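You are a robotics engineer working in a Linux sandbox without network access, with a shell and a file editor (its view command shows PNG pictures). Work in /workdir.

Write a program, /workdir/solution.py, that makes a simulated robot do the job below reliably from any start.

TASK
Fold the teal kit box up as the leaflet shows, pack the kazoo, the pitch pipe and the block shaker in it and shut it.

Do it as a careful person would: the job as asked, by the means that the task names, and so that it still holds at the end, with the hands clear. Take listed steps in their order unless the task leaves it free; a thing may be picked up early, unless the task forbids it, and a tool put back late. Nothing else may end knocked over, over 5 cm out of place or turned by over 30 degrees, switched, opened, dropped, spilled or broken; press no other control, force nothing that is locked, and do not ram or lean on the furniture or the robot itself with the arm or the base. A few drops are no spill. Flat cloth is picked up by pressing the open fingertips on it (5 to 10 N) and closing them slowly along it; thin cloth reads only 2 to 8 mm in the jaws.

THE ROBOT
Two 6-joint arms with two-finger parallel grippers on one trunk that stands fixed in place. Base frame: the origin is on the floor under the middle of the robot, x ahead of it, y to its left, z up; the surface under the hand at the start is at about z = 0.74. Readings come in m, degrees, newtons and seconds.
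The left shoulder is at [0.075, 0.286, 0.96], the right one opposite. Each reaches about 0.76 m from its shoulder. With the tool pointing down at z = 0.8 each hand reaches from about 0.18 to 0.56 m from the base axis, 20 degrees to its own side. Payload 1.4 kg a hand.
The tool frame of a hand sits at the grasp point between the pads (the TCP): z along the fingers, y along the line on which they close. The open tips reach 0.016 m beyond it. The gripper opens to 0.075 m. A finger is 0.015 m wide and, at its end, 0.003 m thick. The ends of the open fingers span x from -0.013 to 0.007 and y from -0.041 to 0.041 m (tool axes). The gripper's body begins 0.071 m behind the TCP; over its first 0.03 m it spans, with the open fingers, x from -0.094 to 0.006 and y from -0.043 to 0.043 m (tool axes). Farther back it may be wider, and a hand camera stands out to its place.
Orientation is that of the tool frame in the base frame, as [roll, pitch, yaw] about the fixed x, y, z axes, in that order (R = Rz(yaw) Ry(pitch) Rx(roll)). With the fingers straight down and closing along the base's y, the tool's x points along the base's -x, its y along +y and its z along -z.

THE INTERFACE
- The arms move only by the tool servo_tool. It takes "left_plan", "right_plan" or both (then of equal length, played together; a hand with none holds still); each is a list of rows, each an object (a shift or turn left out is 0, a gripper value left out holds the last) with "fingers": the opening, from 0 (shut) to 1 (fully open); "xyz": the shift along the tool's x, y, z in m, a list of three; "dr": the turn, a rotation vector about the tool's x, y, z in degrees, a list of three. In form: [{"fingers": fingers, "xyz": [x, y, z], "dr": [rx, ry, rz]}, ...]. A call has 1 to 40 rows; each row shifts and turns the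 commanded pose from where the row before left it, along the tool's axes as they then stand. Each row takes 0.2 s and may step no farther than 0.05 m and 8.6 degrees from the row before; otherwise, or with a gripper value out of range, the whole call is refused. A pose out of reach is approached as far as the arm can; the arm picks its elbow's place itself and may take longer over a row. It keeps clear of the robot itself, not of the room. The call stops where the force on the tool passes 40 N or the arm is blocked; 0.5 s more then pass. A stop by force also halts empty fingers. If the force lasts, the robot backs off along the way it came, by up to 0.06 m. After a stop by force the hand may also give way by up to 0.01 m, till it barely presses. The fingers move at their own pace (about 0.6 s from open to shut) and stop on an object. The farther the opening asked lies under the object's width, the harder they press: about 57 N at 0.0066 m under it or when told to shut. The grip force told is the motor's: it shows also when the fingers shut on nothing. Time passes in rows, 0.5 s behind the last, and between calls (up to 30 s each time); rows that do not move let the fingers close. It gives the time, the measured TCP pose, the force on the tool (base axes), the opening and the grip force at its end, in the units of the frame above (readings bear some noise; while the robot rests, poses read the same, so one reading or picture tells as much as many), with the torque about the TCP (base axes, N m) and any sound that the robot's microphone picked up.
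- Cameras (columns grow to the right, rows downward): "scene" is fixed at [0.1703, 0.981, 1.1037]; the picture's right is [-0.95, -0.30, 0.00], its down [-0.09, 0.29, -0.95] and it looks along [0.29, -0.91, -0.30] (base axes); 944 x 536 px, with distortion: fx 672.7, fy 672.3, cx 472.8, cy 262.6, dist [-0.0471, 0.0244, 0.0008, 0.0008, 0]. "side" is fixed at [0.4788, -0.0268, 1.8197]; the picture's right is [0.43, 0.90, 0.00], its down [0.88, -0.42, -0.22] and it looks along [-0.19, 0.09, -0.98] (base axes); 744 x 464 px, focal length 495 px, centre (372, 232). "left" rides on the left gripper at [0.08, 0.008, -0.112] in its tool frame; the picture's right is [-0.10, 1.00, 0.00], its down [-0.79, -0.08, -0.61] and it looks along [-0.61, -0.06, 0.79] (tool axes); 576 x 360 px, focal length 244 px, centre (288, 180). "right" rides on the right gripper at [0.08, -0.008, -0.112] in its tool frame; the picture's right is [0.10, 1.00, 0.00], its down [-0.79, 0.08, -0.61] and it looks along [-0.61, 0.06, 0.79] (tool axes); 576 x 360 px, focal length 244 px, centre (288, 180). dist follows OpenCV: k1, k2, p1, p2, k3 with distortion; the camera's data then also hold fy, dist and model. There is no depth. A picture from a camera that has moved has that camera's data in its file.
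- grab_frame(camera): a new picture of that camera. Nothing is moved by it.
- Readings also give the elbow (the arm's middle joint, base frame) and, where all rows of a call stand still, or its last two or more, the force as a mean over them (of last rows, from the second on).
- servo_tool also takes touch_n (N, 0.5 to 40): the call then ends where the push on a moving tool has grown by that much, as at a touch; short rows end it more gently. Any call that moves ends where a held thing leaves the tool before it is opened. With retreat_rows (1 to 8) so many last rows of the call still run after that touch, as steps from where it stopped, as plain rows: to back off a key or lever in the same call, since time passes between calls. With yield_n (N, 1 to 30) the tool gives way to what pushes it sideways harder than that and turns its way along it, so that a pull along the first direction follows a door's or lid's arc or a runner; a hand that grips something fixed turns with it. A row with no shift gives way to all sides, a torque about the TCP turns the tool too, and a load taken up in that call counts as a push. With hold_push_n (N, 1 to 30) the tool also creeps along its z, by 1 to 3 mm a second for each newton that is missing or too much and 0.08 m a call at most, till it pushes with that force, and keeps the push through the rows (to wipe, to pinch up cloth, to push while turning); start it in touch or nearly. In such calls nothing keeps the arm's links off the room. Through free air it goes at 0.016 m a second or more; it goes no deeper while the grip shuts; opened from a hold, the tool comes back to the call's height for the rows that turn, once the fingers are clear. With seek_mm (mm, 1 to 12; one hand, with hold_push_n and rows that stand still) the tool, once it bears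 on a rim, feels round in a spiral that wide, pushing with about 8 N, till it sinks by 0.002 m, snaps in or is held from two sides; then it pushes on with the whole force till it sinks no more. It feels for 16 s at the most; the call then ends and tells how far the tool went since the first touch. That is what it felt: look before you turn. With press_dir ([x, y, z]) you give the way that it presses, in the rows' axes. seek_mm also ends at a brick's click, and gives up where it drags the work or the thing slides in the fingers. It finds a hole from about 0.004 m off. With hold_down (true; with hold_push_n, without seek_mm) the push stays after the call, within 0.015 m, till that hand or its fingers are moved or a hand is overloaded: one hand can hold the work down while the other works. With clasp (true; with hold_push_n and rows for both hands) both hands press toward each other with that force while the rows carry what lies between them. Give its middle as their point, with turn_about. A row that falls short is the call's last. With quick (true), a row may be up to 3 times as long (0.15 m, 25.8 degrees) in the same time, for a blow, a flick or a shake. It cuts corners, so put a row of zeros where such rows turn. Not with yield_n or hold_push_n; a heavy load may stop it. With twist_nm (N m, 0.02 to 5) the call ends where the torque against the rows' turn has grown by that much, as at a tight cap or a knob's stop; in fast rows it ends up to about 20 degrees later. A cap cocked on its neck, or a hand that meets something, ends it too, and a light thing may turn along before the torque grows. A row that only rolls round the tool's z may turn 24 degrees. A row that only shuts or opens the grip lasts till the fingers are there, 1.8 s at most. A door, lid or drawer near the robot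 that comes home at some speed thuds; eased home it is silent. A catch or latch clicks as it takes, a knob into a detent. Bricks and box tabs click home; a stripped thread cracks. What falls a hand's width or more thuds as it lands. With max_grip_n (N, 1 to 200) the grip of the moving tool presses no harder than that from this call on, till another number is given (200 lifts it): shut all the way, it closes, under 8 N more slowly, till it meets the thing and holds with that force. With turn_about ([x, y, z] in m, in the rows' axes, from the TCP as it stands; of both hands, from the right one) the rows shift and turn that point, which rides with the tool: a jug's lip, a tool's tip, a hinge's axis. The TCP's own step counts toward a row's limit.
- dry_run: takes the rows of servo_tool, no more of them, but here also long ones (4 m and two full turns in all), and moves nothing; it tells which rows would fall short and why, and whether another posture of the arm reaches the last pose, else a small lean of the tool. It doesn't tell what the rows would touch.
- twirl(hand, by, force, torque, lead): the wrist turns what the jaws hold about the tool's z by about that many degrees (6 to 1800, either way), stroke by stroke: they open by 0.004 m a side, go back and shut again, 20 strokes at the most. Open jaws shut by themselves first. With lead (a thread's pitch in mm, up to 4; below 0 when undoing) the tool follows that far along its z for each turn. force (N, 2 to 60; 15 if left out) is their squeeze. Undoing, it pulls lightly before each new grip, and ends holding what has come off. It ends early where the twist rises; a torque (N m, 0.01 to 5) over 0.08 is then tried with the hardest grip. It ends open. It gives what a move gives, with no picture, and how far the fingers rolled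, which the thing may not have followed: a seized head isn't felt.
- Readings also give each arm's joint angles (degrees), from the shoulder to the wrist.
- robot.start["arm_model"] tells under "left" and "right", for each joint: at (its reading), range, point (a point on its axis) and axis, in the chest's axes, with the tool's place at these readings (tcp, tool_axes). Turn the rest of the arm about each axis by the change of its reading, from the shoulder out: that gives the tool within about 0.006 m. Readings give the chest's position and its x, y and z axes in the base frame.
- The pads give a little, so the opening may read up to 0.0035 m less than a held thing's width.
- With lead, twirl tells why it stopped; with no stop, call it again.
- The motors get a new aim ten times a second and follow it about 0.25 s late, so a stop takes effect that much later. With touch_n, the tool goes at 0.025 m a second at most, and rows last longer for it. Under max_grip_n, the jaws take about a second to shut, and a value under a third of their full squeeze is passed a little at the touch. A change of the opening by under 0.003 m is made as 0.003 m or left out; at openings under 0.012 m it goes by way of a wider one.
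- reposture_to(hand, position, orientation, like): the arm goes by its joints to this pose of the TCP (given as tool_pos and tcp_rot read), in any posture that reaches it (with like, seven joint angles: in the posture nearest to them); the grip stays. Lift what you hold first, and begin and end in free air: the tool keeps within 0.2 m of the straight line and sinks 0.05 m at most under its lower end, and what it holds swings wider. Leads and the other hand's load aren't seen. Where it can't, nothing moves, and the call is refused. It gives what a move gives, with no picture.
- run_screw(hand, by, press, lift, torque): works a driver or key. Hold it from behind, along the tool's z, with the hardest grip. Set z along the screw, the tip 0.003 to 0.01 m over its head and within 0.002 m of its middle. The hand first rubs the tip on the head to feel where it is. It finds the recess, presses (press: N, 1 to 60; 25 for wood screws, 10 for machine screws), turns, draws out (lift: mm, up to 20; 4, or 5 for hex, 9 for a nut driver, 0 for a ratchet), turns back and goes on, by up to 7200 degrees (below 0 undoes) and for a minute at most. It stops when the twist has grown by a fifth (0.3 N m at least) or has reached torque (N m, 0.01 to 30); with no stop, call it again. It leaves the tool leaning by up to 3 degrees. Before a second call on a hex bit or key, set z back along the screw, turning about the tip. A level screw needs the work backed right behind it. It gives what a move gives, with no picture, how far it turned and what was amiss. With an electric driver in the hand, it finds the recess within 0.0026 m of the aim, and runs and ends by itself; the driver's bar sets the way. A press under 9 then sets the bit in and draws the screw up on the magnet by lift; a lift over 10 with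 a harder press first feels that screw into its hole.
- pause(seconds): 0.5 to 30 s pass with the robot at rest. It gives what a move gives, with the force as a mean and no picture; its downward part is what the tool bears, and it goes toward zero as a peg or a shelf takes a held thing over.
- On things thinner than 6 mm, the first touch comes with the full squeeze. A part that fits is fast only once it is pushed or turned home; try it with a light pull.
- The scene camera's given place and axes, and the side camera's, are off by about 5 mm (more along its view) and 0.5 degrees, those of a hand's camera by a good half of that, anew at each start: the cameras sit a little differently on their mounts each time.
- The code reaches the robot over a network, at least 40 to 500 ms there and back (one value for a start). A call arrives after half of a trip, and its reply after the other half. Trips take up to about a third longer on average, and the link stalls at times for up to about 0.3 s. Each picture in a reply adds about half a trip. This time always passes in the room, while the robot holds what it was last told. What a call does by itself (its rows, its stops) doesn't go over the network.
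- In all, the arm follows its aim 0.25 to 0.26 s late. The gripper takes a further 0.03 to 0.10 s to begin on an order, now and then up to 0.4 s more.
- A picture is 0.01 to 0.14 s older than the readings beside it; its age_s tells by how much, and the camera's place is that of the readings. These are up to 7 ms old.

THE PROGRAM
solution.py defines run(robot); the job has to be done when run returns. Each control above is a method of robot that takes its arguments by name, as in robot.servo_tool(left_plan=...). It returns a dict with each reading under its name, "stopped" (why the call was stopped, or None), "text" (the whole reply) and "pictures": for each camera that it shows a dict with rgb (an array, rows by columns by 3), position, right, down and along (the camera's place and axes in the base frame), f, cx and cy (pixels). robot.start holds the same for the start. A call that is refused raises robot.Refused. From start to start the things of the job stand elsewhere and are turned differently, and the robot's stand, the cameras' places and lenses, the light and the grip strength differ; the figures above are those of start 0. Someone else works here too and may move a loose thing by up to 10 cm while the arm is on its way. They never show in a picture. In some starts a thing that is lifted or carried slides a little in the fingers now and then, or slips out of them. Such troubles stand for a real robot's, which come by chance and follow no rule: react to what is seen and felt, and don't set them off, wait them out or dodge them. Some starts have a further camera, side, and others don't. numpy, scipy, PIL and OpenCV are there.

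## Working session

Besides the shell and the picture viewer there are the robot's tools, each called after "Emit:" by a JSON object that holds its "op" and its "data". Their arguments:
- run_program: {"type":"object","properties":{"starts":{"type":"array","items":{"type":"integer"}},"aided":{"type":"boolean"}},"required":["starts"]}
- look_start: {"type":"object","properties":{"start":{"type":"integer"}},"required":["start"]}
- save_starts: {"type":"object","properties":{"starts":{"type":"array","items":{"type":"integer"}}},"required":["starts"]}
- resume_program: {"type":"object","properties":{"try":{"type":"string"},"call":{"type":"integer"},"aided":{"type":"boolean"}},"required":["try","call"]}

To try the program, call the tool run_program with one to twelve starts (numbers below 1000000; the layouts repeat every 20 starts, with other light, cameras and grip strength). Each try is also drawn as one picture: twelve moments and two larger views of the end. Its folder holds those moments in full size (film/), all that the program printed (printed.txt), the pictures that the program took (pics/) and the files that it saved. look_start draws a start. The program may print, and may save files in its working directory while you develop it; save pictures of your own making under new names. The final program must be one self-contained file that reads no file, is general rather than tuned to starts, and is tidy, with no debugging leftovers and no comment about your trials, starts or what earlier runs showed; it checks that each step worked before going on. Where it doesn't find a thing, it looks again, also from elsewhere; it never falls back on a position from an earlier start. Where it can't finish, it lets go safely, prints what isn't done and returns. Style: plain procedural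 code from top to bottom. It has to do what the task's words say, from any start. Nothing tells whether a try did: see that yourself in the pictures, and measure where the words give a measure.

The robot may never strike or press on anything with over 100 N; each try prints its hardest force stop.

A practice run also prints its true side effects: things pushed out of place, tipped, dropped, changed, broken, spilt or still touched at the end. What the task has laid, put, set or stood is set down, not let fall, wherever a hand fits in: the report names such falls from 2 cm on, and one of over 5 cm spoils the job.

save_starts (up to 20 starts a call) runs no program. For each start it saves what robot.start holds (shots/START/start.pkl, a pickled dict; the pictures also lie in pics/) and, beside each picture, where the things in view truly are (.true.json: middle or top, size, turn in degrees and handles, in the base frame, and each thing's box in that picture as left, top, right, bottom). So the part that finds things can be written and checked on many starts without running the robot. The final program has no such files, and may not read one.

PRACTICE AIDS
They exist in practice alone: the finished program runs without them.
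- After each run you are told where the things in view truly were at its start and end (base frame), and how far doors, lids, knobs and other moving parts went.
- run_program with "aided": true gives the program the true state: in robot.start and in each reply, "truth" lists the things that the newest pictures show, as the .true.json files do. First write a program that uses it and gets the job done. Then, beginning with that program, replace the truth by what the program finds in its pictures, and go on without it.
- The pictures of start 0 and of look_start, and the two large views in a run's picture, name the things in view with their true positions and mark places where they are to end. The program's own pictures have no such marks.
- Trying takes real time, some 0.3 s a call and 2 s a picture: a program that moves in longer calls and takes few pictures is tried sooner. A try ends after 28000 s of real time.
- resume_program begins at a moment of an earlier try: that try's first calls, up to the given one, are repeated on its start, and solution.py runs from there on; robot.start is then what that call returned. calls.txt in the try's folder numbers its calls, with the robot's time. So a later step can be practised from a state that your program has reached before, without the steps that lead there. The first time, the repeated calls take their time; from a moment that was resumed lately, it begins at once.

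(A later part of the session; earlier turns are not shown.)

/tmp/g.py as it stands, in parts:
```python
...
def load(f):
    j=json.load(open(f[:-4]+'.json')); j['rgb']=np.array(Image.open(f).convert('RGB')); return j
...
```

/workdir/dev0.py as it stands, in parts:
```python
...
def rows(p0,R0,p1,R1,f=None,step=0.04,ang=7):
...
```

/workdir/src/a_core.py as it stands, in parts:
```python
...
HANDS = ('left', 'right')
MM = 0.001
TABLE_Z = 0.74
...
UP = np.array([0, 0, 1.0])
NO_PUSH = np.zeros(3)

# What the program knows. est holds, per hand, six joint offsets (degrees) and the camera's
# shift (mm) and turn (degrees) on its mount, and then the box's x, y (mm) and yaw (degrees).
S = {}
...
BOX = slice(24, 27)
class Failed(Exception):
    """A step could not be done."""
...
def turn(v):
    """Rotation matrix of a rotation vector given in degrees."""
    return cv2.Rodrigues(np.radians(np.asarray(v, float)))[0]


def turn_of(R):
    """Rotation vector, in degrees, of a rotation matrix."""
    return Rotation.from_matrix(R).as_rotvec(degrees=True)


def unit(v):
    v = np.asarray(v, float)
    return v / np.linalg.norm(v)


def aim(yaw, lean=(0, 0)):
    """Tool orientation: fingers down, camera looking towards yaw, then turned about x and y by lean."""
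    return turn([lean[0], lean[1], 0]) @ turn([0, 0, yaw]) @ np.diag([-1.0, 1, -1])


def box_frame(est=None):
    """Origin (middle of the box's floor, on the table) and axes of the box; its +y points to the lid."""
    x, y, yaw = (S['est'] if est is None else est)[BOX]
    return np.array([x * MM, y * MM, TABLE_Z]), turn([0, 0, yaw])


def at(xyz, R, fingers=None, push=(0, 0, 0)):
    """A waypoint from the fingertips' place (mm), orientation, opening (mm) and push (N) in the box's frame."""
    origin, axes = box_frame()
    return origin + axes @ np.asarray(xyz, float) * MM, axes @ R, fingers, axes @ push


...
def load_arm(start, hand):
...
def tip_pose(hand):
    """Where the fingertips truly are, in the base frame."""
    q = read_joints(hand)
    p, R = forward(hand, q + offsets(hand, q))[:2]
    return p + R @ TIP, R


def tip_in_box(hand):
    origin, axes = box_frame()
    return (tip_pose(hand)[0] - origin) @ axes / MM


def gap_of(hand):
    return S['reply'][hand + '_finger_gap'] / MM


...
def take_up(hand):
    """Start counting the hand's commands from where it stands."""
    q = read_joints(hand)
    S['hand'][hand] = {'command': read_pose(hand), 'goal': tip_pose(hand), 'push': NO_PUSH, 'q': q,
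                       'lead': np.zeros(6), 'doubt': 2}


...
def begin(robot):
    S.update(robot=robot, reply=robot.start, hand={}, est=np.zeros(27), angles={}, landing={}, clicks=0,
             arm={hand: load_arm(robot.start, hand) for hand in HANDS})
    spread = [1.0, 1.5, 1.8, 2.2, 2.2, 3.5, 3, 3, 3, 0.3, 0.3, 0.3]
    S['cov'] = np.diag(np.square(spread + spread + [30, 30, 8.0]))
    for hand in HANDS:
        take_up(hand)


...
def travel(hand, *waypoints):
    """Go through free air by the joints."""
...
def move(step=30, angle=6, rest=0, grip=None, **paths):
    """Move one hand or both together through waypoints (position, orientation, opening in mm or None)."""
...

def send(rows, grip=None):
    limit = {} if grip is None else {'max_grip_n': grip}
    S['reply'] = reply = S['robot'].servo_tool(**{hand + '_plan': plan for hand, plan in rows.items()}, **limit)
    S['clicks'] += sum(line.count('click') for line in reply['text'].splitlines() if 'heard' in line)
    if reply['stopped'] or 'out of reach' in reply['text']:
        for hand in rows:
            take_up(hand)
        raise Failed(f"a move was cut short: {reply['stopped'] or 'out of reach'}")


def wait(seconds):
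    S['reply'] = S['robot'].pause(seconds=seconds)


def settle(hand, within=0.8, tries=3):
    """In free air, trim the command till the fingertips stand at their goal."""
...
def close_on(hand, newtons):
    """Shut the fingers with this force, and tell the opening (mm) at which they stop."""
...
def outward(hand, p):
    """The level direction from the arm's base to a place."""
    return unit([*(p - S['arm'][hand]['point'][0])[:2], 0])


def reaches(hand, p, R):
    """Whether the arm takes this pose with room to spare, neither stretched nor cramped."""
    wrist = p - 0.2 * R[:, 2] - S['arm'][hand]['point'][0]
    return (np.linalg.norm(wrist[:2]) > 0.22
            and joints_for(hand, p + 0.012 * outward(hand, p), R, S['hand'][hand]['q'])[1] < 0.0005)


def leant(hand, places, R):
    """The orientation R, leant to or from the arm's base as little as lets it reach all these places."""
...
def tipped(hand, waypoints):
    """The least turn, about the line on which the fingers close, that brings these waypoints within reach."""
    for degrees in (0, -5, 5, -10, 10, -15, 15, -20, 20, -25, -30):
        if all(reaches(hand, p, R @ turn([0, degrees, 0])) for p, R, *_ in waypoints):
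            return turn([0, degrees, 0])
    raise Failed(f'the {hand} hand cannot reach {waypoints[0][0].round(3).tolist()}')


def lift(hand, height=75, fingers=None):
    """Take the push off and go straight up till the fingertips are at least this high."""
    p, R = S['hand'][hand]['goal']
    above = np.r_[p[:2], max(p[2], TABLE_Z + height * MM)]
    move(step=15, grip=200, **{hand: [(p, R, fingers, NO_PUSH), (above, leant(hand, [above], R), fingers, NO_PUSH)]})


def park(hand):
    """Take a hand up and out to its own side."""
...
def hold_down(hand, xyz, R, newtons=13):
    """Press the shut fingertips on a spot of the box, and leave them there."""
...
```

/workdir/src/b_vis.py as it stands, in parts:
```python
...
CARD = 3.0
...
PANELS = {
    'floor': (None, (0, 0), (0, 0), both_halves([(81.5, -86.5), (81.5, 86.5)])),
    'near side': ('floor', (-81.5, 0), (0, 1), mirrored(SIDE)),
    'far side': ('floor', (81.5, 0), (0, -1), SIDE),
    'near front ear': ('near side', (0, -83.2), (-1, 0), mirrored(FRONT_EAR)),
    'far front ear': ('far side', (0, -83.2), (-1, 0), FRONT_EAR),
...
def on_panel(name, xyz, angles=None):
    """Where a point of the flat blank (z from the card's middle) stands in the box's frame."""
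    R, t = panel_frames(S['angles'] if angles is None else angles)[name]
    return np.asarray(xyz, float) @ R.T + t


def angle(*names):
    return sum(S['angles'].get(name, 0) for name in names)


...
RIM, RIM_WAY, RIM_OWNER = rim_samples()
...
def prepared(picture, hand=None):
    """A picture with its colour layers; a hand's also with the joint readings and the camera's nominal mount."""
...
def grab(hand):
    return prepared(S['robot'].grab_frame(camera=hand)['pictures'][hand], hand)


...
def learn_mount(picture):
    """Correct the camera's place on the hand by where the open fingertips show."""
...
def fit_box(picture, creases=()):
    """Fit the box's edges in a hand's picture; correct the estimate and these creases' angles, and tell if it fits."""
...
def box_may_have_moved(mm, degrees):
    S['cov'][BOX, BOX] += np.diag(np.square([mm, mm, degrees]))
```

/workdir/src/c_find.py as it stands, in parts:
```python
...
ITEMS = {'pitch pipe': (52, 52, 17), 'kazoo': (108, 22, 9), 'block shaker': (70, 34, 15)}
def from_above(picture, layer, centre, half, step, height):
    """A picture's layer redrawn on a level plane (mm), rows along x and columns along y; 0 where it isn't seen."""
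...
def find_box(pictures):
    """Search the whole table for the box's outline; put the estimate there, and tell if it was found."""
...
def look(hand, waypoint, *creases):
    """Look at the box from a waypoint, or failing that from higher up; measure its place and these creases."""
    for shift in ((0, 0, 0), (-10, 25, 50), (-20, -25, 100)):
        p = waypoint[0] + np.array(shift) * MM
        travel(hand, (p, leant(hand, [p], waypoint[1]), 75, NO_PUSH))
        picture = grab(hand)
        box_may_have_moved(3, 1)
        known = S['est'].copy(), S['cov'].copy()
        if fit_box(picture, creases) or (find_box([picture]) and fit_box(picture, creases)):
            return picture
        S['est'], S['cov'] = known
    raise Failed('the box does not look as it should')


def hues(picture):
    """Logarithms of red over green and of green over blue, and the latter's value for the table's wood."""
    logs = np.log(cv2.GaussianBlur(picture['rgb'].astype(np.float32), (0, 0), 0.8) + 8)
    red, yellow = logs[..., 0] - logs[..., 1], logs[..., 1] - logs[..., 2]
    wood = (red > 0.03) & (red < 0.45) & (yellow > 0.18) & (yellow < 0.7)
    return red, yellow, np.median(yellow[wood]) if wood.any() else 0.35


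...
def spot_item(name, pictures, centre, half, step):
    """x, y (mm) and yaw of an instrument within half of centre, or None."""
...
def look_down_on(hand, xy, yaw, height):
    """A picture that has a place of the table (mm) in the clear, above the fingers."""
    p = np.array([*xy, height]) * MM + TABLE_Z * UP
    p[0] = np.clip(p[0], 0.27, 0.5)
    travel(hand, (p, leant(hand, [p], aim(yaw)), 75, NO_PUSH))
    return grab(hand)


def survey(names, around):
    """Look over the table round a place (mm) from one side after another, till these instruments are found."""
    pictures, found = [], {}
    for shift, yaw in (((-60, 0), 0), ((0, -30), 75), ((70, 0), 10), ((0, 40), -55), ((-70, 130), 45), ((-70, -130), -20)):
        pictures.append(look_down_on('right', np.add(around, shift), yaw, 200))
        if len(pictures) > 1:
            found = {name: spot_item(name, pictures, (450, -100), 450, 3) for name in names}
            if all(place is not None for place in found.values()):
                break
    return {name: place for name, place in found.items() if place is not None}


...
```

```bash
cd /workdir; cp src/d_fold.py my/d_fold_old.py; cp src/z_dev.py my/z_dev_old.py
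cat > src/d_fold.py <<'EOF'


# ---------------------------------------------------------------- folding

ROLL = 34            # degrees by which the hand rolls about its inner fingertip in a pinch
# Flaps that the left hand raises from the table: the crease that it works at, the middle of the free edge, the hand's
# yaw, how far inside the crease it pins the card (mm), the angle to bend to, and the angle at which the flap must stay.
FLAPS = {'far side': ('far side', (126.6, 0), -90, 30, 133, 72),
         'near side': ('near side', (-126.6, 0), -90, 30, 133, 72),
         'inner wall': ('wall top', (-15, -180.8), 0, 30, 135, 68),
         'far wing': ('far wing', (113.5, 226), -90, 34, 158, 86),
         'near wing': ('near wing', (-113.5, 226), -90, 34, 158, 86),
         'lid flap': ('lid flap', (0, 331.2), 0, 30, 115, 52)}
# Ears: the hand that sweeps them round, and its yaw.
EARS = {'near front ear': ('right', -45), 'far front ear': ('right', -60),
        'near back ear': ('left', 50), 'far back ear': ('left', 65)}


def slide_once(goal, spots):
    """Press a fingertip of each hand on its spot of the card, and slide the box towards goal (x, y, yaw)."""
    first = S['est'][BOX].copy()

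    def tip(hand, share, height=0):
        origin, axes = box_frame(np.r_[np.zeros(24), first + share * (goal - first)])
        return origin + axes @ [*spots[hand], 1 + height] * MM

    leans = {hand: leant(hand, [tip(hand, share, height) for share in (0, 1) for height in (0, 75)], R)
             for hand, R in (('left', aim(0, (-12, 0))), ('right', aim(20, (25, 0))))}
    for hand in HANDS:
        travel(hand, (tip(hand, 0, 75), leans[hand], 0, NO_PUSH))
    move(step=20, **{hand: [(tip(hand, 0, 12), leans[hand], 0, NO_PUSH)] for hand in HANDS})
    move(step=3, **{hand: [(tip(hand, 0), leans[hand], 0, -push * UP) for push in (0, 6)] for hand in HANDS})
    landed = {hand: (tip_pose(hand)[0] - tip(hand, 0)) * [1, 1, 0] for hand in HANDS}
    move(step=5, rest=2, **{hand: [(tip(hand, share) + landed[hand], leans[hand], 0,
                                    2.5 * unit(tip(hand, 1) - tip(hand, 0)) - 6 * UP)
                                   for share in np.linspace(0, 1, 5)] for hand in HANDS})
    ends = {hand: np.r_[tip_pose(hand)[0][:2], tip(hand, 1)[2]] for hand in HANDS}
    move(step=12, **{hand: [(ends[hand] + height * MM * UP, leans[hand], 0, -push * UP)
                            for height, push in ((0, 6), (0, 0), (75, 0))] for hand in HANDS})
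    S['est'][BOX] = first + 0.85 * (goal - first)
    box_may_have_moved(5 + 0.1 * np.linalg.norm((goal - first)[:2]), 3)


def slide_box(goal, spots):
    """Slide the box over the table till it stands near goal (x, y, yaw)."""
    for _ in range(5):
        look_over_box()
        if (abs(goal - S['est'][BOX]) < [8, 14, 2.5]).all():
            return
        slide_once(np.array(goal, float), spots)
        park('right')
    raise Failed('the box does not slide to where it can be folded')


def pinch(name):
    """One stroke of the left hand that pins a panel with one fingertip and bends its flap up with the other.

    The outer pad takes the flap's edge and the hand rolls about the inner fingertip. Each stroke leaves the flap
    steeper; once its edge slides up the pad, closing the fingers lays it over. The card sets while it is held.
    """
    crease, middle, yaw, inside, top, _ = FLAPS[name]
    axis = np.array([*PANELS[crease][2], 0.0])
    inward = np.cross(axis, UP)
    depth = (np.array([*PANELS[crease][1], 0]) - [*middle, 0]) @ inward
    hinge = np.array([*middle, 2.0]) + depth * inward
    edge = on_panel(name, (*middle, 0))
    outside, high = max(0, (hinge - edge) @ inward), edge[2]
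    inside = min(inside if high > 6 else 26, 67 - outside)
    wide = min(75, inside + outside + 9 + high / 5)
    cos = np.cos(np.radians(ROLL))
    R = aim(yaw) @ tipped('left', [at(hinge + (inside - wide / 2) * inward + z * UP, aim(yaw)) for z in (0, 70)])

    def pose(roll, gap, order, push=20, z=0, side=0):
        Q = turn(axis * roll)
        pin = hinge + (inside + S['landing'].get(name, 0)) * inward + (z + 7 * abs(R[2, 0])) * UP
        return at(pin - Q @ inward * gap / 2, Q @ R, order, side * inward - push * UP)

    def pinned():
        closing = box_frame()[1].T @ tip_pose('left')[1][:, 1]
        return (tip_in_box('left') - hinge) @ inward + abs(closing @ inward) * gap_of('left') / 2

    def gap_at(degrees):
        if degrees < 90 + ROLL:
            return (pinned() - 2.5) * cos + depth * np.cos(np.radians(degrees - ROLL))
        slope = np.radians(176 - degrees)
        return ((pinned() - 2.5) * np.sin(slope) - CARD / 2 * np.cos(slope)) / np.sin(slope + np.radians(ROLL))

    move(step=15, grip=200, left=[pose(-2, wide, wide, 0, high + 20), pose(-2, wide, wide, 0, 6)])
    for again in (True, False):
        settle('left')
        move(step=3, left=[pose(-2, wide, wide, 0, -1.5), pose(-2, wide, wide, 4, -1), pose(-2, wide, wide, 15)])
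        miss = inside - pinned()
        if not again or abs(miss) < 3:
            break
        move(step=3, left=[pose(-2, wide, wide, 0), pose(-2, wide, wide, 0, 6)])
        S['landing'][name] = np.clip(S['landing'].get(name, 0) + 0.8 * miss, -7, 7)
        move(step=3, left=[pose(-2, wide, wide, 0, 6)])
    steep = inside * cos + 0.5 * depth
    move(step=2.5, grip=15 if high < 6 else 8, rest=4, left=[pose(-2, max(steep, inside + outside), steep, 16)])
    rolls = np.r_[np.arange(-1.2, 4, 0.8), np.arange(4, ROLL + 0.1, 1.5)] if high < 12 else np.arange(1, ROLL + 0.1, 3)
    gaps = inside * np.cos(np.radians(rolls)) + np.sqrt(np.maximum(0, depth ** 2 - (high + inside * np.sin(np.radians(rolls))) ** 2))
    move(grip=8, rest=3, left=[pose(roll, max(steep, gap), steep, side=2) for roll, gap in zip(rolls, gaps)])
    if gap_of('left') < steep + 2 and high > 10:
        upright = gap_at(min(top, 115))
        move(step=1, rest=4, left=[pose(ROLL, upright, upright, side=2)])
        if gap_of('left') < upright + 3 and top > 115 and pinned() > inside - 7:
            move(step=2, left=[pose(ROLL, gap_at(top), None, side=2)])
            send({'left': [{'fingers': gap_at(top) / 75}] + [{}] * 6}, 13)
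        wait(6)
    if gap_of('left') > steep - 2 and high < 6 and gap_of('left') < steep + 2:
        wait(1)
    else:
        wait(7)
    move(step=8, grip=200, left=[pose(ROLL, gap, gap, 12) for gap in np.linspace(gap_of('left'), wide, 6)[1:]]
         + [pose(ROLL, wide, wide, 0), pose(ROLL, wide, wide, 0, 15), pose(0, wide, wide, 0, 70)])


def raise_flap(name):
    """Pinch a flap till it stays upright by itself."""
    crease, (x, y), yaw, _, _, enough = FLAPS[name]
    view = (0.6 * x, y) if yaw else (x, y - 55 * np.sign(y))
    for _ in range(9):
        look('left', at((*view, 80), aim(yaw)), crease)
        if angle(crease) >= enough:
            return
        pinch(name)
    raise Failed(f'the {name} does not stay up')


def sweep_ear(name, past):
    """Sweep an ear round with the shut fingers, well past its place, and keep it there till it sets."""
    hand, yaw = EARS[name]
    across, along = np.sign(np.mean(PANELS[name][3], 0))
    radius = np.ptp(np.array(PANELS[name][3])[:, 1]) - 19

    def spot(degrees, clear=0, above=0):
        point = (across * (81.5 + 18), PANELS[name][1][1] + along * radius, -8 - clear)
        return at(on_panel(name, point, {**S['angles'], name: degrees}) + above * UP, aim(yaw))[0]

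    start = min(angle(name), 75)
    R = leant(hand, [spot(start, 22, 50), spot(90), spot(140)], at((0, 0, 0), aim(yaw))[1])
    travel(hand, (spot(start, 22, 50), R, 0, NO_PUSH))
    move(step=10, **{hand: [(spot(start, 22), R, 0, NO_PUSH)]})
    move(step=6, **{hand: [(spot(degrees), R, 0, NO_PUSH) for degrees in np.linspace(start, past, 15)]})
    wait(12)
    move(step=10, **{hand: [(p, R, 0, NO_PUSH) for p in [*map(spot, (140, 125, 110, 95, 80)), spot(72, 5)]]})
    lift(hand)


def fold_ears(names, enough):
    """Sweep these ears till each stays in by itself; the other hand has to hold the box."""
    hand = EARS[names[0]][0]
    side = 1 if hand == 'left' else -1
    for past in (156, 162, 168, None):
        look(hand, at((0, side * 110, 110), leant_away(hand)), *names)
        short = [name for name in names if angle(name) < enough]
        if not short or past is None:
            break
        for name in short:
            sweep_ear(name, past)
            S['angles'][name] = 80
    if min(angle(name) for name in names) < enough - 12:
        raise Failed('an ear does not stay in')


def leant_away(hand):
    """An orientation for looking at the box that keeps clear of the other hand."""
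    return aim(0, (-10 if hand == 'left' else 15, 0))


def pull_front_wall():
    """Take the inner wall by its faces, pull the front wall upright by it, and keep it so till the crease sets."""
    def pose(wall, bent, gap=0, depth=30, push=(0, 0)):
        folded = {'front wall': wall, 'wall top': 0.85 * bent, 'inner wall': 0.15 * bent}
        return at(on_panel('inner wall', (-15, -180.8 + depth, 0), folded), aim(0, (90 - wall - bent, 0)), gap, (0, *push))

    wall, bent = angle('front wall'), angle('wall top', 'inner wall')
    travel('right', pose(wall, bent, 45, -25))
    move(step=10, right=[pose(wall, bent, 45)])
    settle('right')
    if not 0.7 < close_on('right', 30) < 8:
        raise Failed('the fingers missed the inner wall')
    move(step=5, right=[pose(wall + (90 - wall) * s, bent * (1 - s), push=(5 * s, 3 - 2 * s)) for s in np.linspace(0.125, 1, 8)])
    wait(8)
    move(step=8, right=[pose(70, 20), pose(52, 38), pose(52, 38, 45), pose(52, 38, 45), pose(52, 38, 45, -20)])


def roll_inner_wall():
    """Push the inner wall over with one finger, bring the other up behind the front wall, and squeeze."""
    def pose(y, z, lean, gap, push=(0, 0), order=None):
        R = aim(0, (lean, 0))
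        return at(np.array([-15, y, z]) - R[:, 1] * gap / 2, R, gap if order is None else order, (0, *push))

    move(step=12, grip=200, right=[pose(-145, 112, 15, 45), pose(-140, 66, 15, 45)])
    move(step=5, angle=3, right=[pose(-115, 68, 15, 50, (1, 0)), pose(-90, 74, 15, 50, (2, 0)), pose(-68, 70, 12, 50, (2, -1)),
                                 pose(-57, 57, 6, 50, (2, -3)), pose(-53, 42, 0, 50, (1, -5))])
    for y, z, lean, gap, down in ((-53, 28, 0, 46, 6), (-64, 22, 0, 23, 6), (-64, 20, 0, 34, 6), (-68, 18, 0, 19, 5),
                                  (-68, 17, 0, 29, 4), (-69, 18, -3, 19, 1)):
        move(step=4, angle=3, rest=1, right=[pose(y, z, lean, gap, (0, -down))])
    move(step=4, angle=2, grip=30, rest=3, right=[pose(-72, 19, -3, 17, order=8), pose(-76, 19, -3, 12, order=6)])
    wait(5)
    move(rest=2, right=[pose(-78, 18, 0, 10, order=60)])
    lift('right', 100)


def raise_sides():
    """Slide the blank to where both hands work well, and bend its sides up."""
    spots = {'left': (40, 60), 'right': (-20, -110)}
    if angle('far side') < FLAPS['far side'][5]:
        slide_box((min(WORK_X, S['room'] - 152), FRONT_Y, 0), spots)
        raise_flap('far side')
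    if S['est'][BOX][0] < WORK_X - 45:
        slide_box((min(WORK_X, S['room'] - 125), FRONT_Y, 0), {**spots, 'left': (0, 110)})
    raise_flap('near side')


def fold_front_ears():
    look_over_box()
    hold_down('left', (0, 120, 2), aim(-10, (-15, 0)))
    fold_ears(['near front ear', 'far front ear'], 74)
    park('left')


def fold_back_ears():
    look('right', at((0, -110, 110), leant_away('right')))
    hold_down('right', (0, -120, 2), aim(0, (20, 0)))
    fold_ears(['near back ear', 'far back ear'], 66)
    park('right')


def fold_front_wall():
    """Stand the front wall up, roll the inner wall over the ears, and press till both tabs click into their slots."""
    look('left', at((-15, -125, 80), aim(0)), 'front wall', 'wall top')
    if angle('front wall') < 35:
        raise_flap('inner wall')
    hold_down('left', (-10, 25, 2), aim(0, (-35, 0)))
    look('right', at((-15, -160, 100), leant_away('right')), 'wall top')
    if angle('front wall') < 35:
        pull_front_wall()
    roll_inner_wall()
    park('left')
    for x in (-5, -45, 45):
        hold_down('right', (x, -81, 46), aim(80), 15)
        wait(0.5)
        lift('right', 90)
        if S['clicks'] >= 2:
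            S['angles'].update({'front wall': 89.5, 'wall top': 81.5, 'inner wall': 97.5, 'near side': 89, 'far side': 89,
                                'near front ear': 90, 'far front ear': 90})
            park('right')
            return
    raise Failed("the inner wall's tabs do not click into their slots")


def raise_wings_and_flap():
    """Slide the box to where its lid is in good reach, and bend the lid's wings and flap up."""
    spots = {'left': (0, 180), 'right': (0, -20)}
    if angle('far wing') < FLAPS['far wing'][5]:
        slide_box((min(WORK_X + 10, S['room'] - 140), LID_Y, 0), spots)
        raise_flap('far wing')
    if S['est'][BOX][0] < WORK_X - 10:
        slide_box((min(WORK_X + 10, S['room'] - 100), LID_Y, 0), spots)
    raise_flap('near wing')
    raise_flap('lid flap')


def hold_front_wall():
    hold_down('right', (0, -81, 47), aim(0, (40, 0)))


def square_back_ears():
    """With the sides locked upright, bend the back ears in till they let the back wall come up."""
    names = ['near back ear', 'far back ear']
    look('left', at((0, 110, 110), leant_away('left')), *names)
    if min(angle(name) for name in names) < 86:
        hold_front_wall()
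        fold_ears(names, 86)


def raise_back_wall():
    """Take the lid by its flap and swing it upright, drawn straight with the back wall so that only their crease bends."""
    def pose(wall, gap=0, depth=9, pull=0, flap=None):
        flap = bent - wall / 2 if flap is None else flap
        way = np.array([0, np.cos(np.radians(wall)), np.sin(np.radians(wall))])
        return at(on_panel('lid flap', (0, 295.2 + depth, 0), {'back wall': wall, 'lid flap': flap}) + pull * way,
                  turn([wall + flap - 90, 0, 0]) @ aim(0, (0, -min(35, 15 + wall / 3))), gap, pull * way)

    for _ in range(3):
        look('left', at((0, 250, 150), aim(0)), 'back wall', 'lid flap')
        start, bent = max(0, angle('back wall')), max(angle('lid flap'), 60)
        if start > 28:
            lift('right', 90)
            return
        lift('right', 75)
        hold_down('right', (0, -20, 3), aim(0, (30, 0)), 14)
        travel('left', pose(start, 50, 60))
        move(step=10, left=[pose(start, 50)])
        settle('left')
        if close_on('left', 25) < 0.7:
            raise Failed("the fingers missed the lid's flap")
        move(step=6, angle=3, left=[pose(wall, pull=min(1.5, wall / 10)) for wall in np.linspace(start + 5, 90, 10)])
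        wait(12)
        move(step=8, left=[pose(wall, pull=1) for wall in (80, 70, 60, 50)] + [pose(45, flap=50)]
             + [pose(45, 45, flap=50)] * 3 + [pose(45, 45, 60, flap=50)])
        S['angles']['back wall'] = 40
    raise Failed('the back wall does not stay up')
EOF
cat > src/e_pack.py <<'EOF'


# ---------------------------------------------------------------- packing and shutting

SEATS = {'pitch pipe': (24, -25), 'kazoo': (-38, 7), 'block shaker': (24, 42)}   # in the box, lengthwise along its y
CARRY = 62           # mm by which a carried instrument is lifted
SLANT = turn([0, -20, 0])   # of the carrying hand, which keeps its broad fingers clear of the box's back


def grip_on(name, place, height=0):
    """Place and orientation of the right hand's fingertips round an instrument, and the hand's yaw."""
    p = np.array([*place[:2], height + 3]) * MM + TABLE_Z * UP
    out = outward('right', p)
    yaw = np.degrees(np.arctan2(out[1], out[0]))
    if name != 'pitch pipe':
        yaw += (place[2] - yaw + 90) % 180 - 90
    R = leant('right', [p, p + CARRY * MM * UP], aim(yaw) @ SLANT)
    return p + abs(R[2, 1]) * (ITEMS[name][1] / 2 + 10) * MM * UP, R, yaw


def awkward(name):
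    """Whether an instrument lies too far or too near to be taken with the slant that suits the box."""
    _, R, yaw = grip_on(name, S['items'][name])
    return np.linalg.norm(turn_of(R.T @ aim(yaw) @ SLANT)) > 5


def floor_under(place):
    """Height (mm) of what an instrument at this place lies on: the box's floor, or the table."""
    origin, axes = box_frame()
    return CARD if (abs((place[:2] - origin[:2] / MM) @ axes[:2, :2]) < 83).all() else 0


def hover_over(name):
    """Bring the right hand over an instrument, and measure from there where it lies now."""
    for _ in range(5):
        place = S['items'].get(name)
        if place is None:
            survey([name])
            continue
        p, R, _ = grip_on(name, place)
        above = p - 0.08 * R[:, 2]
        travel('right', (above, leant('right', [above], R), 75, NO_PUSH))
        S['items'][name] = seen = spot_item(name, [grab('right')], place[:2], 150, 1.5)
        if seen is not None and np.linalg.norm((seen - place)[:2]) < 15 and abs((seen[2] - place[2] + 90) % 180 - 90) < 12:
            return
    raise Failed(f'the {name} is not to be found')


def take(name):
    """Pick up the instrument under the right hand; tell the hand's height over what it lay on, orientation and yaw."""
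    width, floor = ITEMS[name][1], floor_under(S['items'][name])
    p, R, yaw = grip_on(name, S['items'][name], floor)
    wide = min(75, width + 24)
    move(step=15, grip=200, right=[(p - back * MM * R[:, 2], R, wide, NO_PUSH) for back in (45, 32)])
    settle('right')
    move(step=6, right=[(p, R, wide, NO_PUSH)])
    if abs(close_on('right', 18) - width) > 7:
        raise Failed(f'the fingers missed the {name}')
    S['taken from'] = p, R
    move(step=10, right=[(p + CARRY * MM * UP, R, None, NO_PUSH)])
    return p[2] - TABLE_Z - floor * MM, R, yaw


def set_down(p, R):
    """Carry what the right hand holds to a place, lower it till it stands, and let go."""
    held = gap_of('right')
    over = np.r_[p[:2], S['hand']['right']['goal'][0][2]]
    move(step=18, right=[(over, R, None, NO_PUSH)])
    settle('right', within=1.5)
    if gap_of('right') < held - 8:
        raise Failed('an instrument slipped from the fingers')
    move(step=8, right=[(p + 0.008 * UP, R, None, NO_PUSH)])
    move(step=3, rest=2, right=[(p - 0.0005 * UP, R, None, NO_PUSH)])
    S['taken from'] = None
    move(step=12, grip=200, right=[(p, R, held + 12, NO_PUSH)] * 3 + [(p - 0.04 * R[:, 2], R, None, NO_PUSH)])
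    lift('right', 90)


def set_aside(name):
    """Move an instrument to a bare spot of the table that is in easy reach and out of the blank's way."""
    others = [place[:2] for other, place in S['items'].items() if other != name and place is not None]
    spots = [spot for spot in S['bare spots'] if all(np.linalg.norm(spot - other) > 95 for other in others)]
    if not spots:
        raise Failed(f'there is no room to set the {name} aside')
    hover_over(name)
    height, R, yaw = take(name)
    p = np.r_[spots[0] * MM, TABLE_Z + height]
    turns = sorted(range(-90, 91, 15), key=lambda degrees: abs(yaw + degrees - 10))
    for degrees in turns:
        if all(reaches('right', p + z * UP, turn([0, 0, degrees]) @ R) for z in (0, CARRY * MM)):
            set_down(p, turn([0, 0, degrees]) @ R)
            S['items'][name] = np.r_[spots[0], yaw + degrees]
            return
    raise Failed(f'the {name} cannot be set aside')


def in_the_way(name):
    """Whether the blank would come near an instrument as it slides to where it is folded."""
    length, width, _ = ITEMS[name]
    place, first = S['items'][name], S['est'][BOX]
    ends = place[:2] + np.outer([-1, 0, 1], turn([0, 0, place[2]])[:2, 0]) * (length - width) / 2
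    for share in np.linspace(0.2, 1, 9):
        x, y, yaw = first + share * (np.array([min(WORK_X, S['room'] - 152), FRONT_Y, 0]) - first)
        rim = RIM[:, :2] @ turn([0, 0, yaw])[:2, :2].T + (x, y)
        if np.linalg.norm(rim[:, None] - ends, axis=2).min() < width / 2 + 32 * share:
            return True
    return False


def make_room():
    """Set aside the instruments that lie in the way of the folding."""
    for name in sorted(ITEMS, key=lambda name: S['items'][name][0] if S['items'].get(name) is not None else 0):
        if S['items'].get(name) is not None and in_the_way(name):
            set_aside(name)
    park('right')


def look_into_box():
    """Measure the box's place from the right hand, and tell which instruments lie on its floor."""
    picture = look('right', at((0, 10, 110), aim(90) @ SLANT))
    origin, axes = box_frame()
    packed = []
    for name in ITEMS:
        place = spot_item(name, [picture], origin[:2] / MM, 130, 1.5)
        if place is not None:
            S['items'][name] = place
            length, width, _ = ITEMS[name]
            ends = place[:2] + np.outer([-1, 1], turn([0, 0, place[2]])[:2, 0]) * (length - width) / 2
            if (abs((ends - origin[:2] / MM) @ axes[:2, :2] - [0, 4]) < np.array([79, 81]) - width / 2).all():
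                packed.append(name)
    return packed


def pack():
    """Set the instruments down in the box, one after the other, till all three are seen in it."""
    park('left')
    for _ in range(7):
        packed = look_into_box()
        missing = [name for name in SEATS if name not in packed]
        if not missing:
            return
        name = missing[0]
        hover_over(name)
        if awkward(name):
            set_aside(name)
            hover_over(name)
        height, R, yaw = take(name)
        move(step=18, right=[at((*SEATS[name], CARRY + 12), aim(90) @ SLANT)])
        box_may_have_moved(3, 1)
        fit_box(grab('right'))
        p = at((*SEATS[name], CARD + height / MM), R)[0]
        set_down(p, turn([0, 0, S['est'][BOX][2] + 90 - yaw]) @ R)
        S['items'][name] = np.r_[p[:2] / MM, S['est'][BOX][2] + 90]
    raise Failed(f"not in the box: {', '.join(missing)}")


def behind_lid(wall, lid, up, lean, clear=0):
    """The left hand's shut fingers against the lid's outside, so far up from its crease."""
    return at(on_panel('lid', (0, 131.6 + up, -3.5 - clear), {'back wall': wall, 'lid': lid}), aim(0, (lean, 0)), 0)


def astride_hinge(lid, gap=64, lean=None, push=0):
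    """The left hand with one finger on the lid and the other behind the upright back wall."""
    front = on_panel('lid', (0, 186.6 + (lid - 60) / 5, 0), {'back wall': 90, 'lid': lid})
    R = aim(0, (-np.degrees(np.arcsin((front[2] - 39) / (gap + 1.5))) if lean is None else lean, 0))
    return at(front + R[:, 1] * (gap / 2 + 1.5), R, gap, (0, -push, 0))


def astride_flap(lid, back, lean, gap, up=0, push=(0, 0)):
    """The right hand with one finger on the lid, so far back from the flap's crease, and the other before the flap."""
    R = aim(0, (lean, 0))
    top = on_panel('lid', (0, 295.2 - back, -1.5 - up), {'back wall': 90, 'lid': lid})
    return at(top - R[:, 1] * gap / 2, R, gap, (0, *push))


def bring_lid_over():
    """Sweep the back wall upright and the lid two thirds down from behind, and keep them so with the left hand."""
    wall, lid = angle('back wall'), angle('lid')
    hold_front_wall()
    travel('left', at((0, 320, 190), aim(0, (-25, 0)), 0))
    sweep = [(55, 5, 115, -48), (62, 10, 105, -45), (62, 12, 55, -45), (75, 22, 55, -40), (91, 35, 55, -35),
             (91, 50, 55, -30), (91, 62, 55, -26)] if lid < 20 else [(91, max(lid, 50), 55, -30), (91, 62, 55, -26)]
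    up = 120 if lid < 20 else 55
    move(step=15, left=[behind_lid(wall, lid, up, -45, 70), behind_lid(wall, lid, up, -50, 15)])
    move(step=6, left=[behind_lid(wall, lid, up, -50)] + [behind_lid(max(wall, b), *rest) for b, *rest in sweep])
    move(step=2.5, left=[astride_hinge(60, gap, -26) for gap in np.linspace(4, 64, 16)])
    move(step=3, angle=2, left=[astride_hinge(60)])
    move(step=8, right=[at(xyz, aim(0, (40, 0)), 0) for xyz in ((0, -81, 48), (0, -95, 58), (0, -135, 90))])
    move(step=2, left=[astride_hinge(66)])
    S['angles'].update({'back wall': 90, 'lid': 61})


def tuck_flap_in():
    """Bend the flap square with the right hand, lead it down behind the inner wall, and press the lid home."""
    strokes = [(62, 14, 45, 45), (66, 16, 50, 36), (70, 19, 52, 28), (74, 20, 52, 26), (78, 20, 50, 26), (82, 20, 48, 26),
               (83, 20, 35, 26), (84, 20, 20, 26), (85, 20, 10, 26)]
    follow = [astride_hinge(lid + 2, push=1) for lid, *_ in strokes]
    release = astride_hinge(88, 72)
    move(step=10, right=[at((0, -135, 130), aim(0, (40, 0)), 50)])
    box_may_have_moved(4, 1)
    fit_box(grab('right'), ['lid', 'lid flap'])
    move(step=10, right=[astride_flap(61, 12, 40, 50, 20)])
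    settle('right')
    for stroke, left in zip(strokes, follow):
        move(step=2, angle=3, rest=1, right=[astride_flap(*stroke, push=(1.5 if stroke[0] < 83 else 0, -1))], left=[left])
    move(step=2, rest=1, right=[astride_flap(85, 20, 10, gap) for gap in (20, 14, 8, 2)])
    move(step=2, rest=1, right=[astride_flap(88.5, 20, 10, 2, push=(0, -3))])
    wait(12)
    move(step=5, left=[release])
    lift('left', 130)
    move(step=3, right=[astride_flap(88.5, 20, 10, 2, 20)])
    lift('right', 120)
    S['angles'].update({'back wall': 88, 'lid': 92, 'lid flap': 87})


def shut():
    """Shut the lid, and see that it stays shut."""
    for _ in range(3):
        park('left')
        look('right', at((0, -20, 170), aim(30, (20, 0))), 'back wall', 'lid')
        if angle('back wall') > 80 and angle('back wall', 'lid') > 176:
            park('right')
            return
        bring_lid_over()
        tuck_flap_in()
        wait(5)
    raise Failed('the lid does not stay shut')
EOF
cat > src/f_main.py <<'EOF'


# ---------------------------------------------------------------- the job

# Views from which each hand learns its arm's offsets: shift from the box's middle (mm), and orientation.
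VIEWS = {'left': [((-20, 60, 170), aim(0)), ((0, 100, 110), aim(-70)), ((0, 20, 100), aim(55))],
         'right': [((-10, -70, 170), aim(30)), ((0, -90, 100), aim(90, (15, 0))), ((-20, -100, 100), aim(0, (10, 10)))]}


def get_bearings():
    """Find the blank, learn from it where the hands truly are, and find the instruments and the free table."""
    pictures = [prepared(picture, name if name in HANDS else None) for name, picture in S['reply']['pictures'].items()]
    park('right')
    for xy in ((330, 250), (330, 20), (450, 150), None):
        if find_box(pictures):
            break
        if xy is None:
            raise Failed('the box is not to be seen')
        pictures.append(look_down_on('left', xy, 0, 230))
    middle = np.array([np.clip(S['est'][BOX][0], 320, 420), S['est'][BOX][1], 0])
    for hand, views in VIEWS.items():
        pictures = [look(hand, ((middle + shift) * MM + TABLE_Z * UP, R)) for shift, R in views]
        if hand == 'left':
            S['room'] = free_table_beyond(pictures)
            park('left')
    S['bare spots'] = bare_spots(survey(list(ITEMS)))


def let_go():
    """Put back what the right hand carries, open both hands and take them out of the way."""
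    for hand in HANDS:
        try:
            if hand == 'right' and S['taken from'] and gap_of(hand) > 10:
                set_down(*S['taken from'])
            lift(hand, 120, min(75, gap_of(hand) + 20) if gap_of(hand) > 0.5 else None)
            park(hand)
        except Failed as why:
            print(f'The {hand} hand is not clear: {why}.')
    S['taken from'] = None
    box_may_have_moved(8, 3)


STEPS = [('find the box and the instruments', get_bearings),
         ('make room for the folding', make_room),
         ('fold the sides up', raise_sides),
         ('fold the front ears in', fold_front_ears),
         ('fold the back ears in', fold_back_ears),
         ('fold the front wall up and lock its inner wall', fold_front_wall),
         ("fold the lid's wings and flap up", raise_wings_and_flap),
         ('square the back ears', square_back_ears),
         ('fold the back wall up', raise_back_wall),
         ('pack the instruments', pack),
         ('shut the lid', shut)]


def run(robot):
    begin(robot)
    for number, (what, step) in enumerate(STEPS):
        for _ in range(3):
            try:
                step()
                break
            except Failed as why:
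                print(f'Trying to {what}: {why}.')
                let_go()
        else:
            print('Not done: ' + '; '.join(what for what, _ in STEPS[number:]) + '.')
            return
    print('The box is folded, packed and shut.')
EOF
python3 - <<'EOF'
import re
p='/workdir/src/a_core.py'; s=open(p).read()
s=s.replace("""NO_PUSH = np.zeros(3)
""","""NO_PUSH = np.zeros(3)
WORK_X, FRONT_Y, LID_Y = 365, 100, 30                     # mm: where the box is slid to fold its front, and then its lid
""")
s=s.replace("""angles={}, landing={}, clicks=0,
             arm={hand: load_arm(robot.start, hand) for hand in HANDS})""","""angles={}, landing={}, clicks=0, items={},
             mounted=[], arm={hand: load_arm(robot.start, hand) for hand in HANDS}, **{'taken from': None})""")
s=s.replace("""    S['reply'] = reply = S['robot'].servo_tool(**{hand + '_plan': plan for hand, plan in rows.items()}, **limit)
    S['clicks'] += sum(line.count('click') for line in reply['text'].splitlines() if 'heard' in line)
    if reply['stopped'] or 'out of reach' in reply['text']:
        for hand in rows:
            take_up(hand)
        raise Failed(f"a move was cut short: {reply['stopped'] or 'out of reach'}")


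def wait(seconds):
    S['reply'] = S['robot'].pause(seconds=seconds)
""","""    try:
        reply = listen(S['robot'].servo_tool(**{hand + '_plan': plan for hand, plan in rows.items()}, **limit))
        trouble = reply['stopped'] or ('out of reach' in reply['text'] and 'out of reach')
    except S['robot'].Refused as why:
        trouble = why
    if trouble:
        for hand in rows:
            take_up(hand)
        raise Failed(f'a move was cut short ({trouble})')


def wait(seconds):
    listen(S['robot'].pause(seconds=seconds))
""")
s=s.replace("""def send(rows, grip=None):""","""def listen(reply):
    \"\"\"Keep a call's readings, and count the clicks that it heard.\"\"\"
    S['reply'] = reply
    S['clicks'] += sum(line.count('click') for line in reply['text'].splitlines() if 'heard' in line)
    return reply


def send(rows, grip=None):""")
open(p,'w').write(s)

p='/workdir/src/c_find.py'; s=open(p).read()
s=s.replace("""        picture = grab(hand)
        box_may_have_moved(3, 1)
""","""        picture = grab(hand)
        if S['mounted'].count(hand) < 2 and learn_mount(picture):
            S['mounted'].append(hand)
        box_may_have_moved(3, 1)
""")
s=s.replace("""def hues(picture):""","""def look_over_box():
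    look('left', at((-10, 70, 140), aim(0)))


def hues(picture):""")
i=s.index("def survey(")
s=s[:i]+'''def survey(names):
    """Look over the table on the right from one side after another, till these instruments are found; tell the pictures."""
    pictures, around = [], (S['est'][BOX][0] + 20, min(S['est'][BOX][1] - 330, -170))
    for shift, yaw in (((-60, 0), 0), ((0, -30), 75), ((70, 0), 10), ((0, 40), -55), ((-70, 130), 45), ((-70, -130), -20)):
        pictures.append(look_down_on('right', np.add(around, shift), yaw, 200))
        if len(pictures) > 1:
            S['items'].update({name: spot_item(name, pictures, (450, -100), 420, 3) for name in names})
            if all(S['items'][name] is not None for name in names):
                break
    return pictures


def bare_table(pictures, centre, half, step):
    """A map round a place (mm) of where any of the pictures shows the table's wood."""
    bare = 0
    for picture in pictures:
        red, yellow, wood = hues(picture)
        wooden = (yellow > 0.6 * wood) & (yellow < 0.85) & (red > 0) & (red < 0.48)
        bare = np.maximum(bare, from_above(picture, wooden.astype(np.float32), centre, half, step, 0))
    return bare


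def bare_spots(pictures):
    """Places (mm) in easy reach of the right hand with room for an instrument, the handiest first."""
    centre, half, step = np.array([400, -260]), 150, 5
    share = cv2.blur(bare_table(pictures, centre, half, step), (25, 19))
    spots = [centre + (row * step - half, column * step - half)
             for row in range(14, 47, 2) for column in range(14, 45, 2) if share[row, column] > 0.93]
    return sorted(spots, key=lambda spot: np.linalg.norm(spot - centre))


def free_table_beyond(pictures):
    """How far from the robot (x, mm) the table is bare behind the blank, where the leaflet stands."""
    origin, axes = box_frame()
    blank = (origin / MM + RIM @ axes.T)[:, 0].max()
    free = bare_table(pictures, (blank, origin[1] / MM), 120, 2)[65:].mean(1) > 0.7
    return blank + 10 + 2 * np.argmin(np.r_[free, False])
'''
open(p,'w').write(s)
EOF
sed -n 1,60p src/z_dev.py >/dev/null; python3 - <<'EOF'
import json,glob
d=json.load(open(glob.glob('/workdir/shots/13/pics/*side*.true.json')[0] if glob.glob('/workdir/shots/13/pics/*side*.true.json') else glob.glob('/workdir/shots/13/pics/*scene*.true.json')[0]))
for t in (d if isinstance(d,list) else d['things']):
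    if 'kit box ' not in t['name'] or 'lid flap' in t['name']: print(t)
EOF
```

```text
{'name': 'teal kit box', 'centre': [0.365, 0.103, 0.741], 'size': [0.163, 0.173, 0.003], 'yaw': -3.0, 'tilt': 0, 'foot_top_z': [0.74, 0.743], 'box': [293, 180, 395, 255]}
{'name': 'kazoo', 'centre': [0.323, -0.196, 0.753], 'size': [0.11, 0.026, 0.026], 'yaw': 91.0, 'tilt': 0, 'foot_top_z': [0.74, 0.766], 'box': [389, 298, 417, 331]}
{'name': 'pitch pipe', 'centre': [0.555, -0.205, 0.749], 'size': [0.054, 0.054, 0.018], 'yaw': 166.0, 'tilt': 0, 'foot_top_z': [0.74, 0.758], 'box': [493, 248, 509, 271]}
{'name': 'block shaker', 'centre': [0.412, -0.341, 0.755], 'size': [0.07, 0.034, 0.03], 'yaw': -123.0, 'tilt': 0, 'foot_top_z': [0.74, 0.77], 'box': [475, 333, 496, 368]}
{'name': 'leaflet', 'centre': [0.61, 0.089, 0.873], 'size': [0.42, 0.193, 0.265], 'yaw': -91.0, 'tilt': 0, 'foot_top_z': [0.74, 1.005], 'box': [346, 1, 538, 242]}
```

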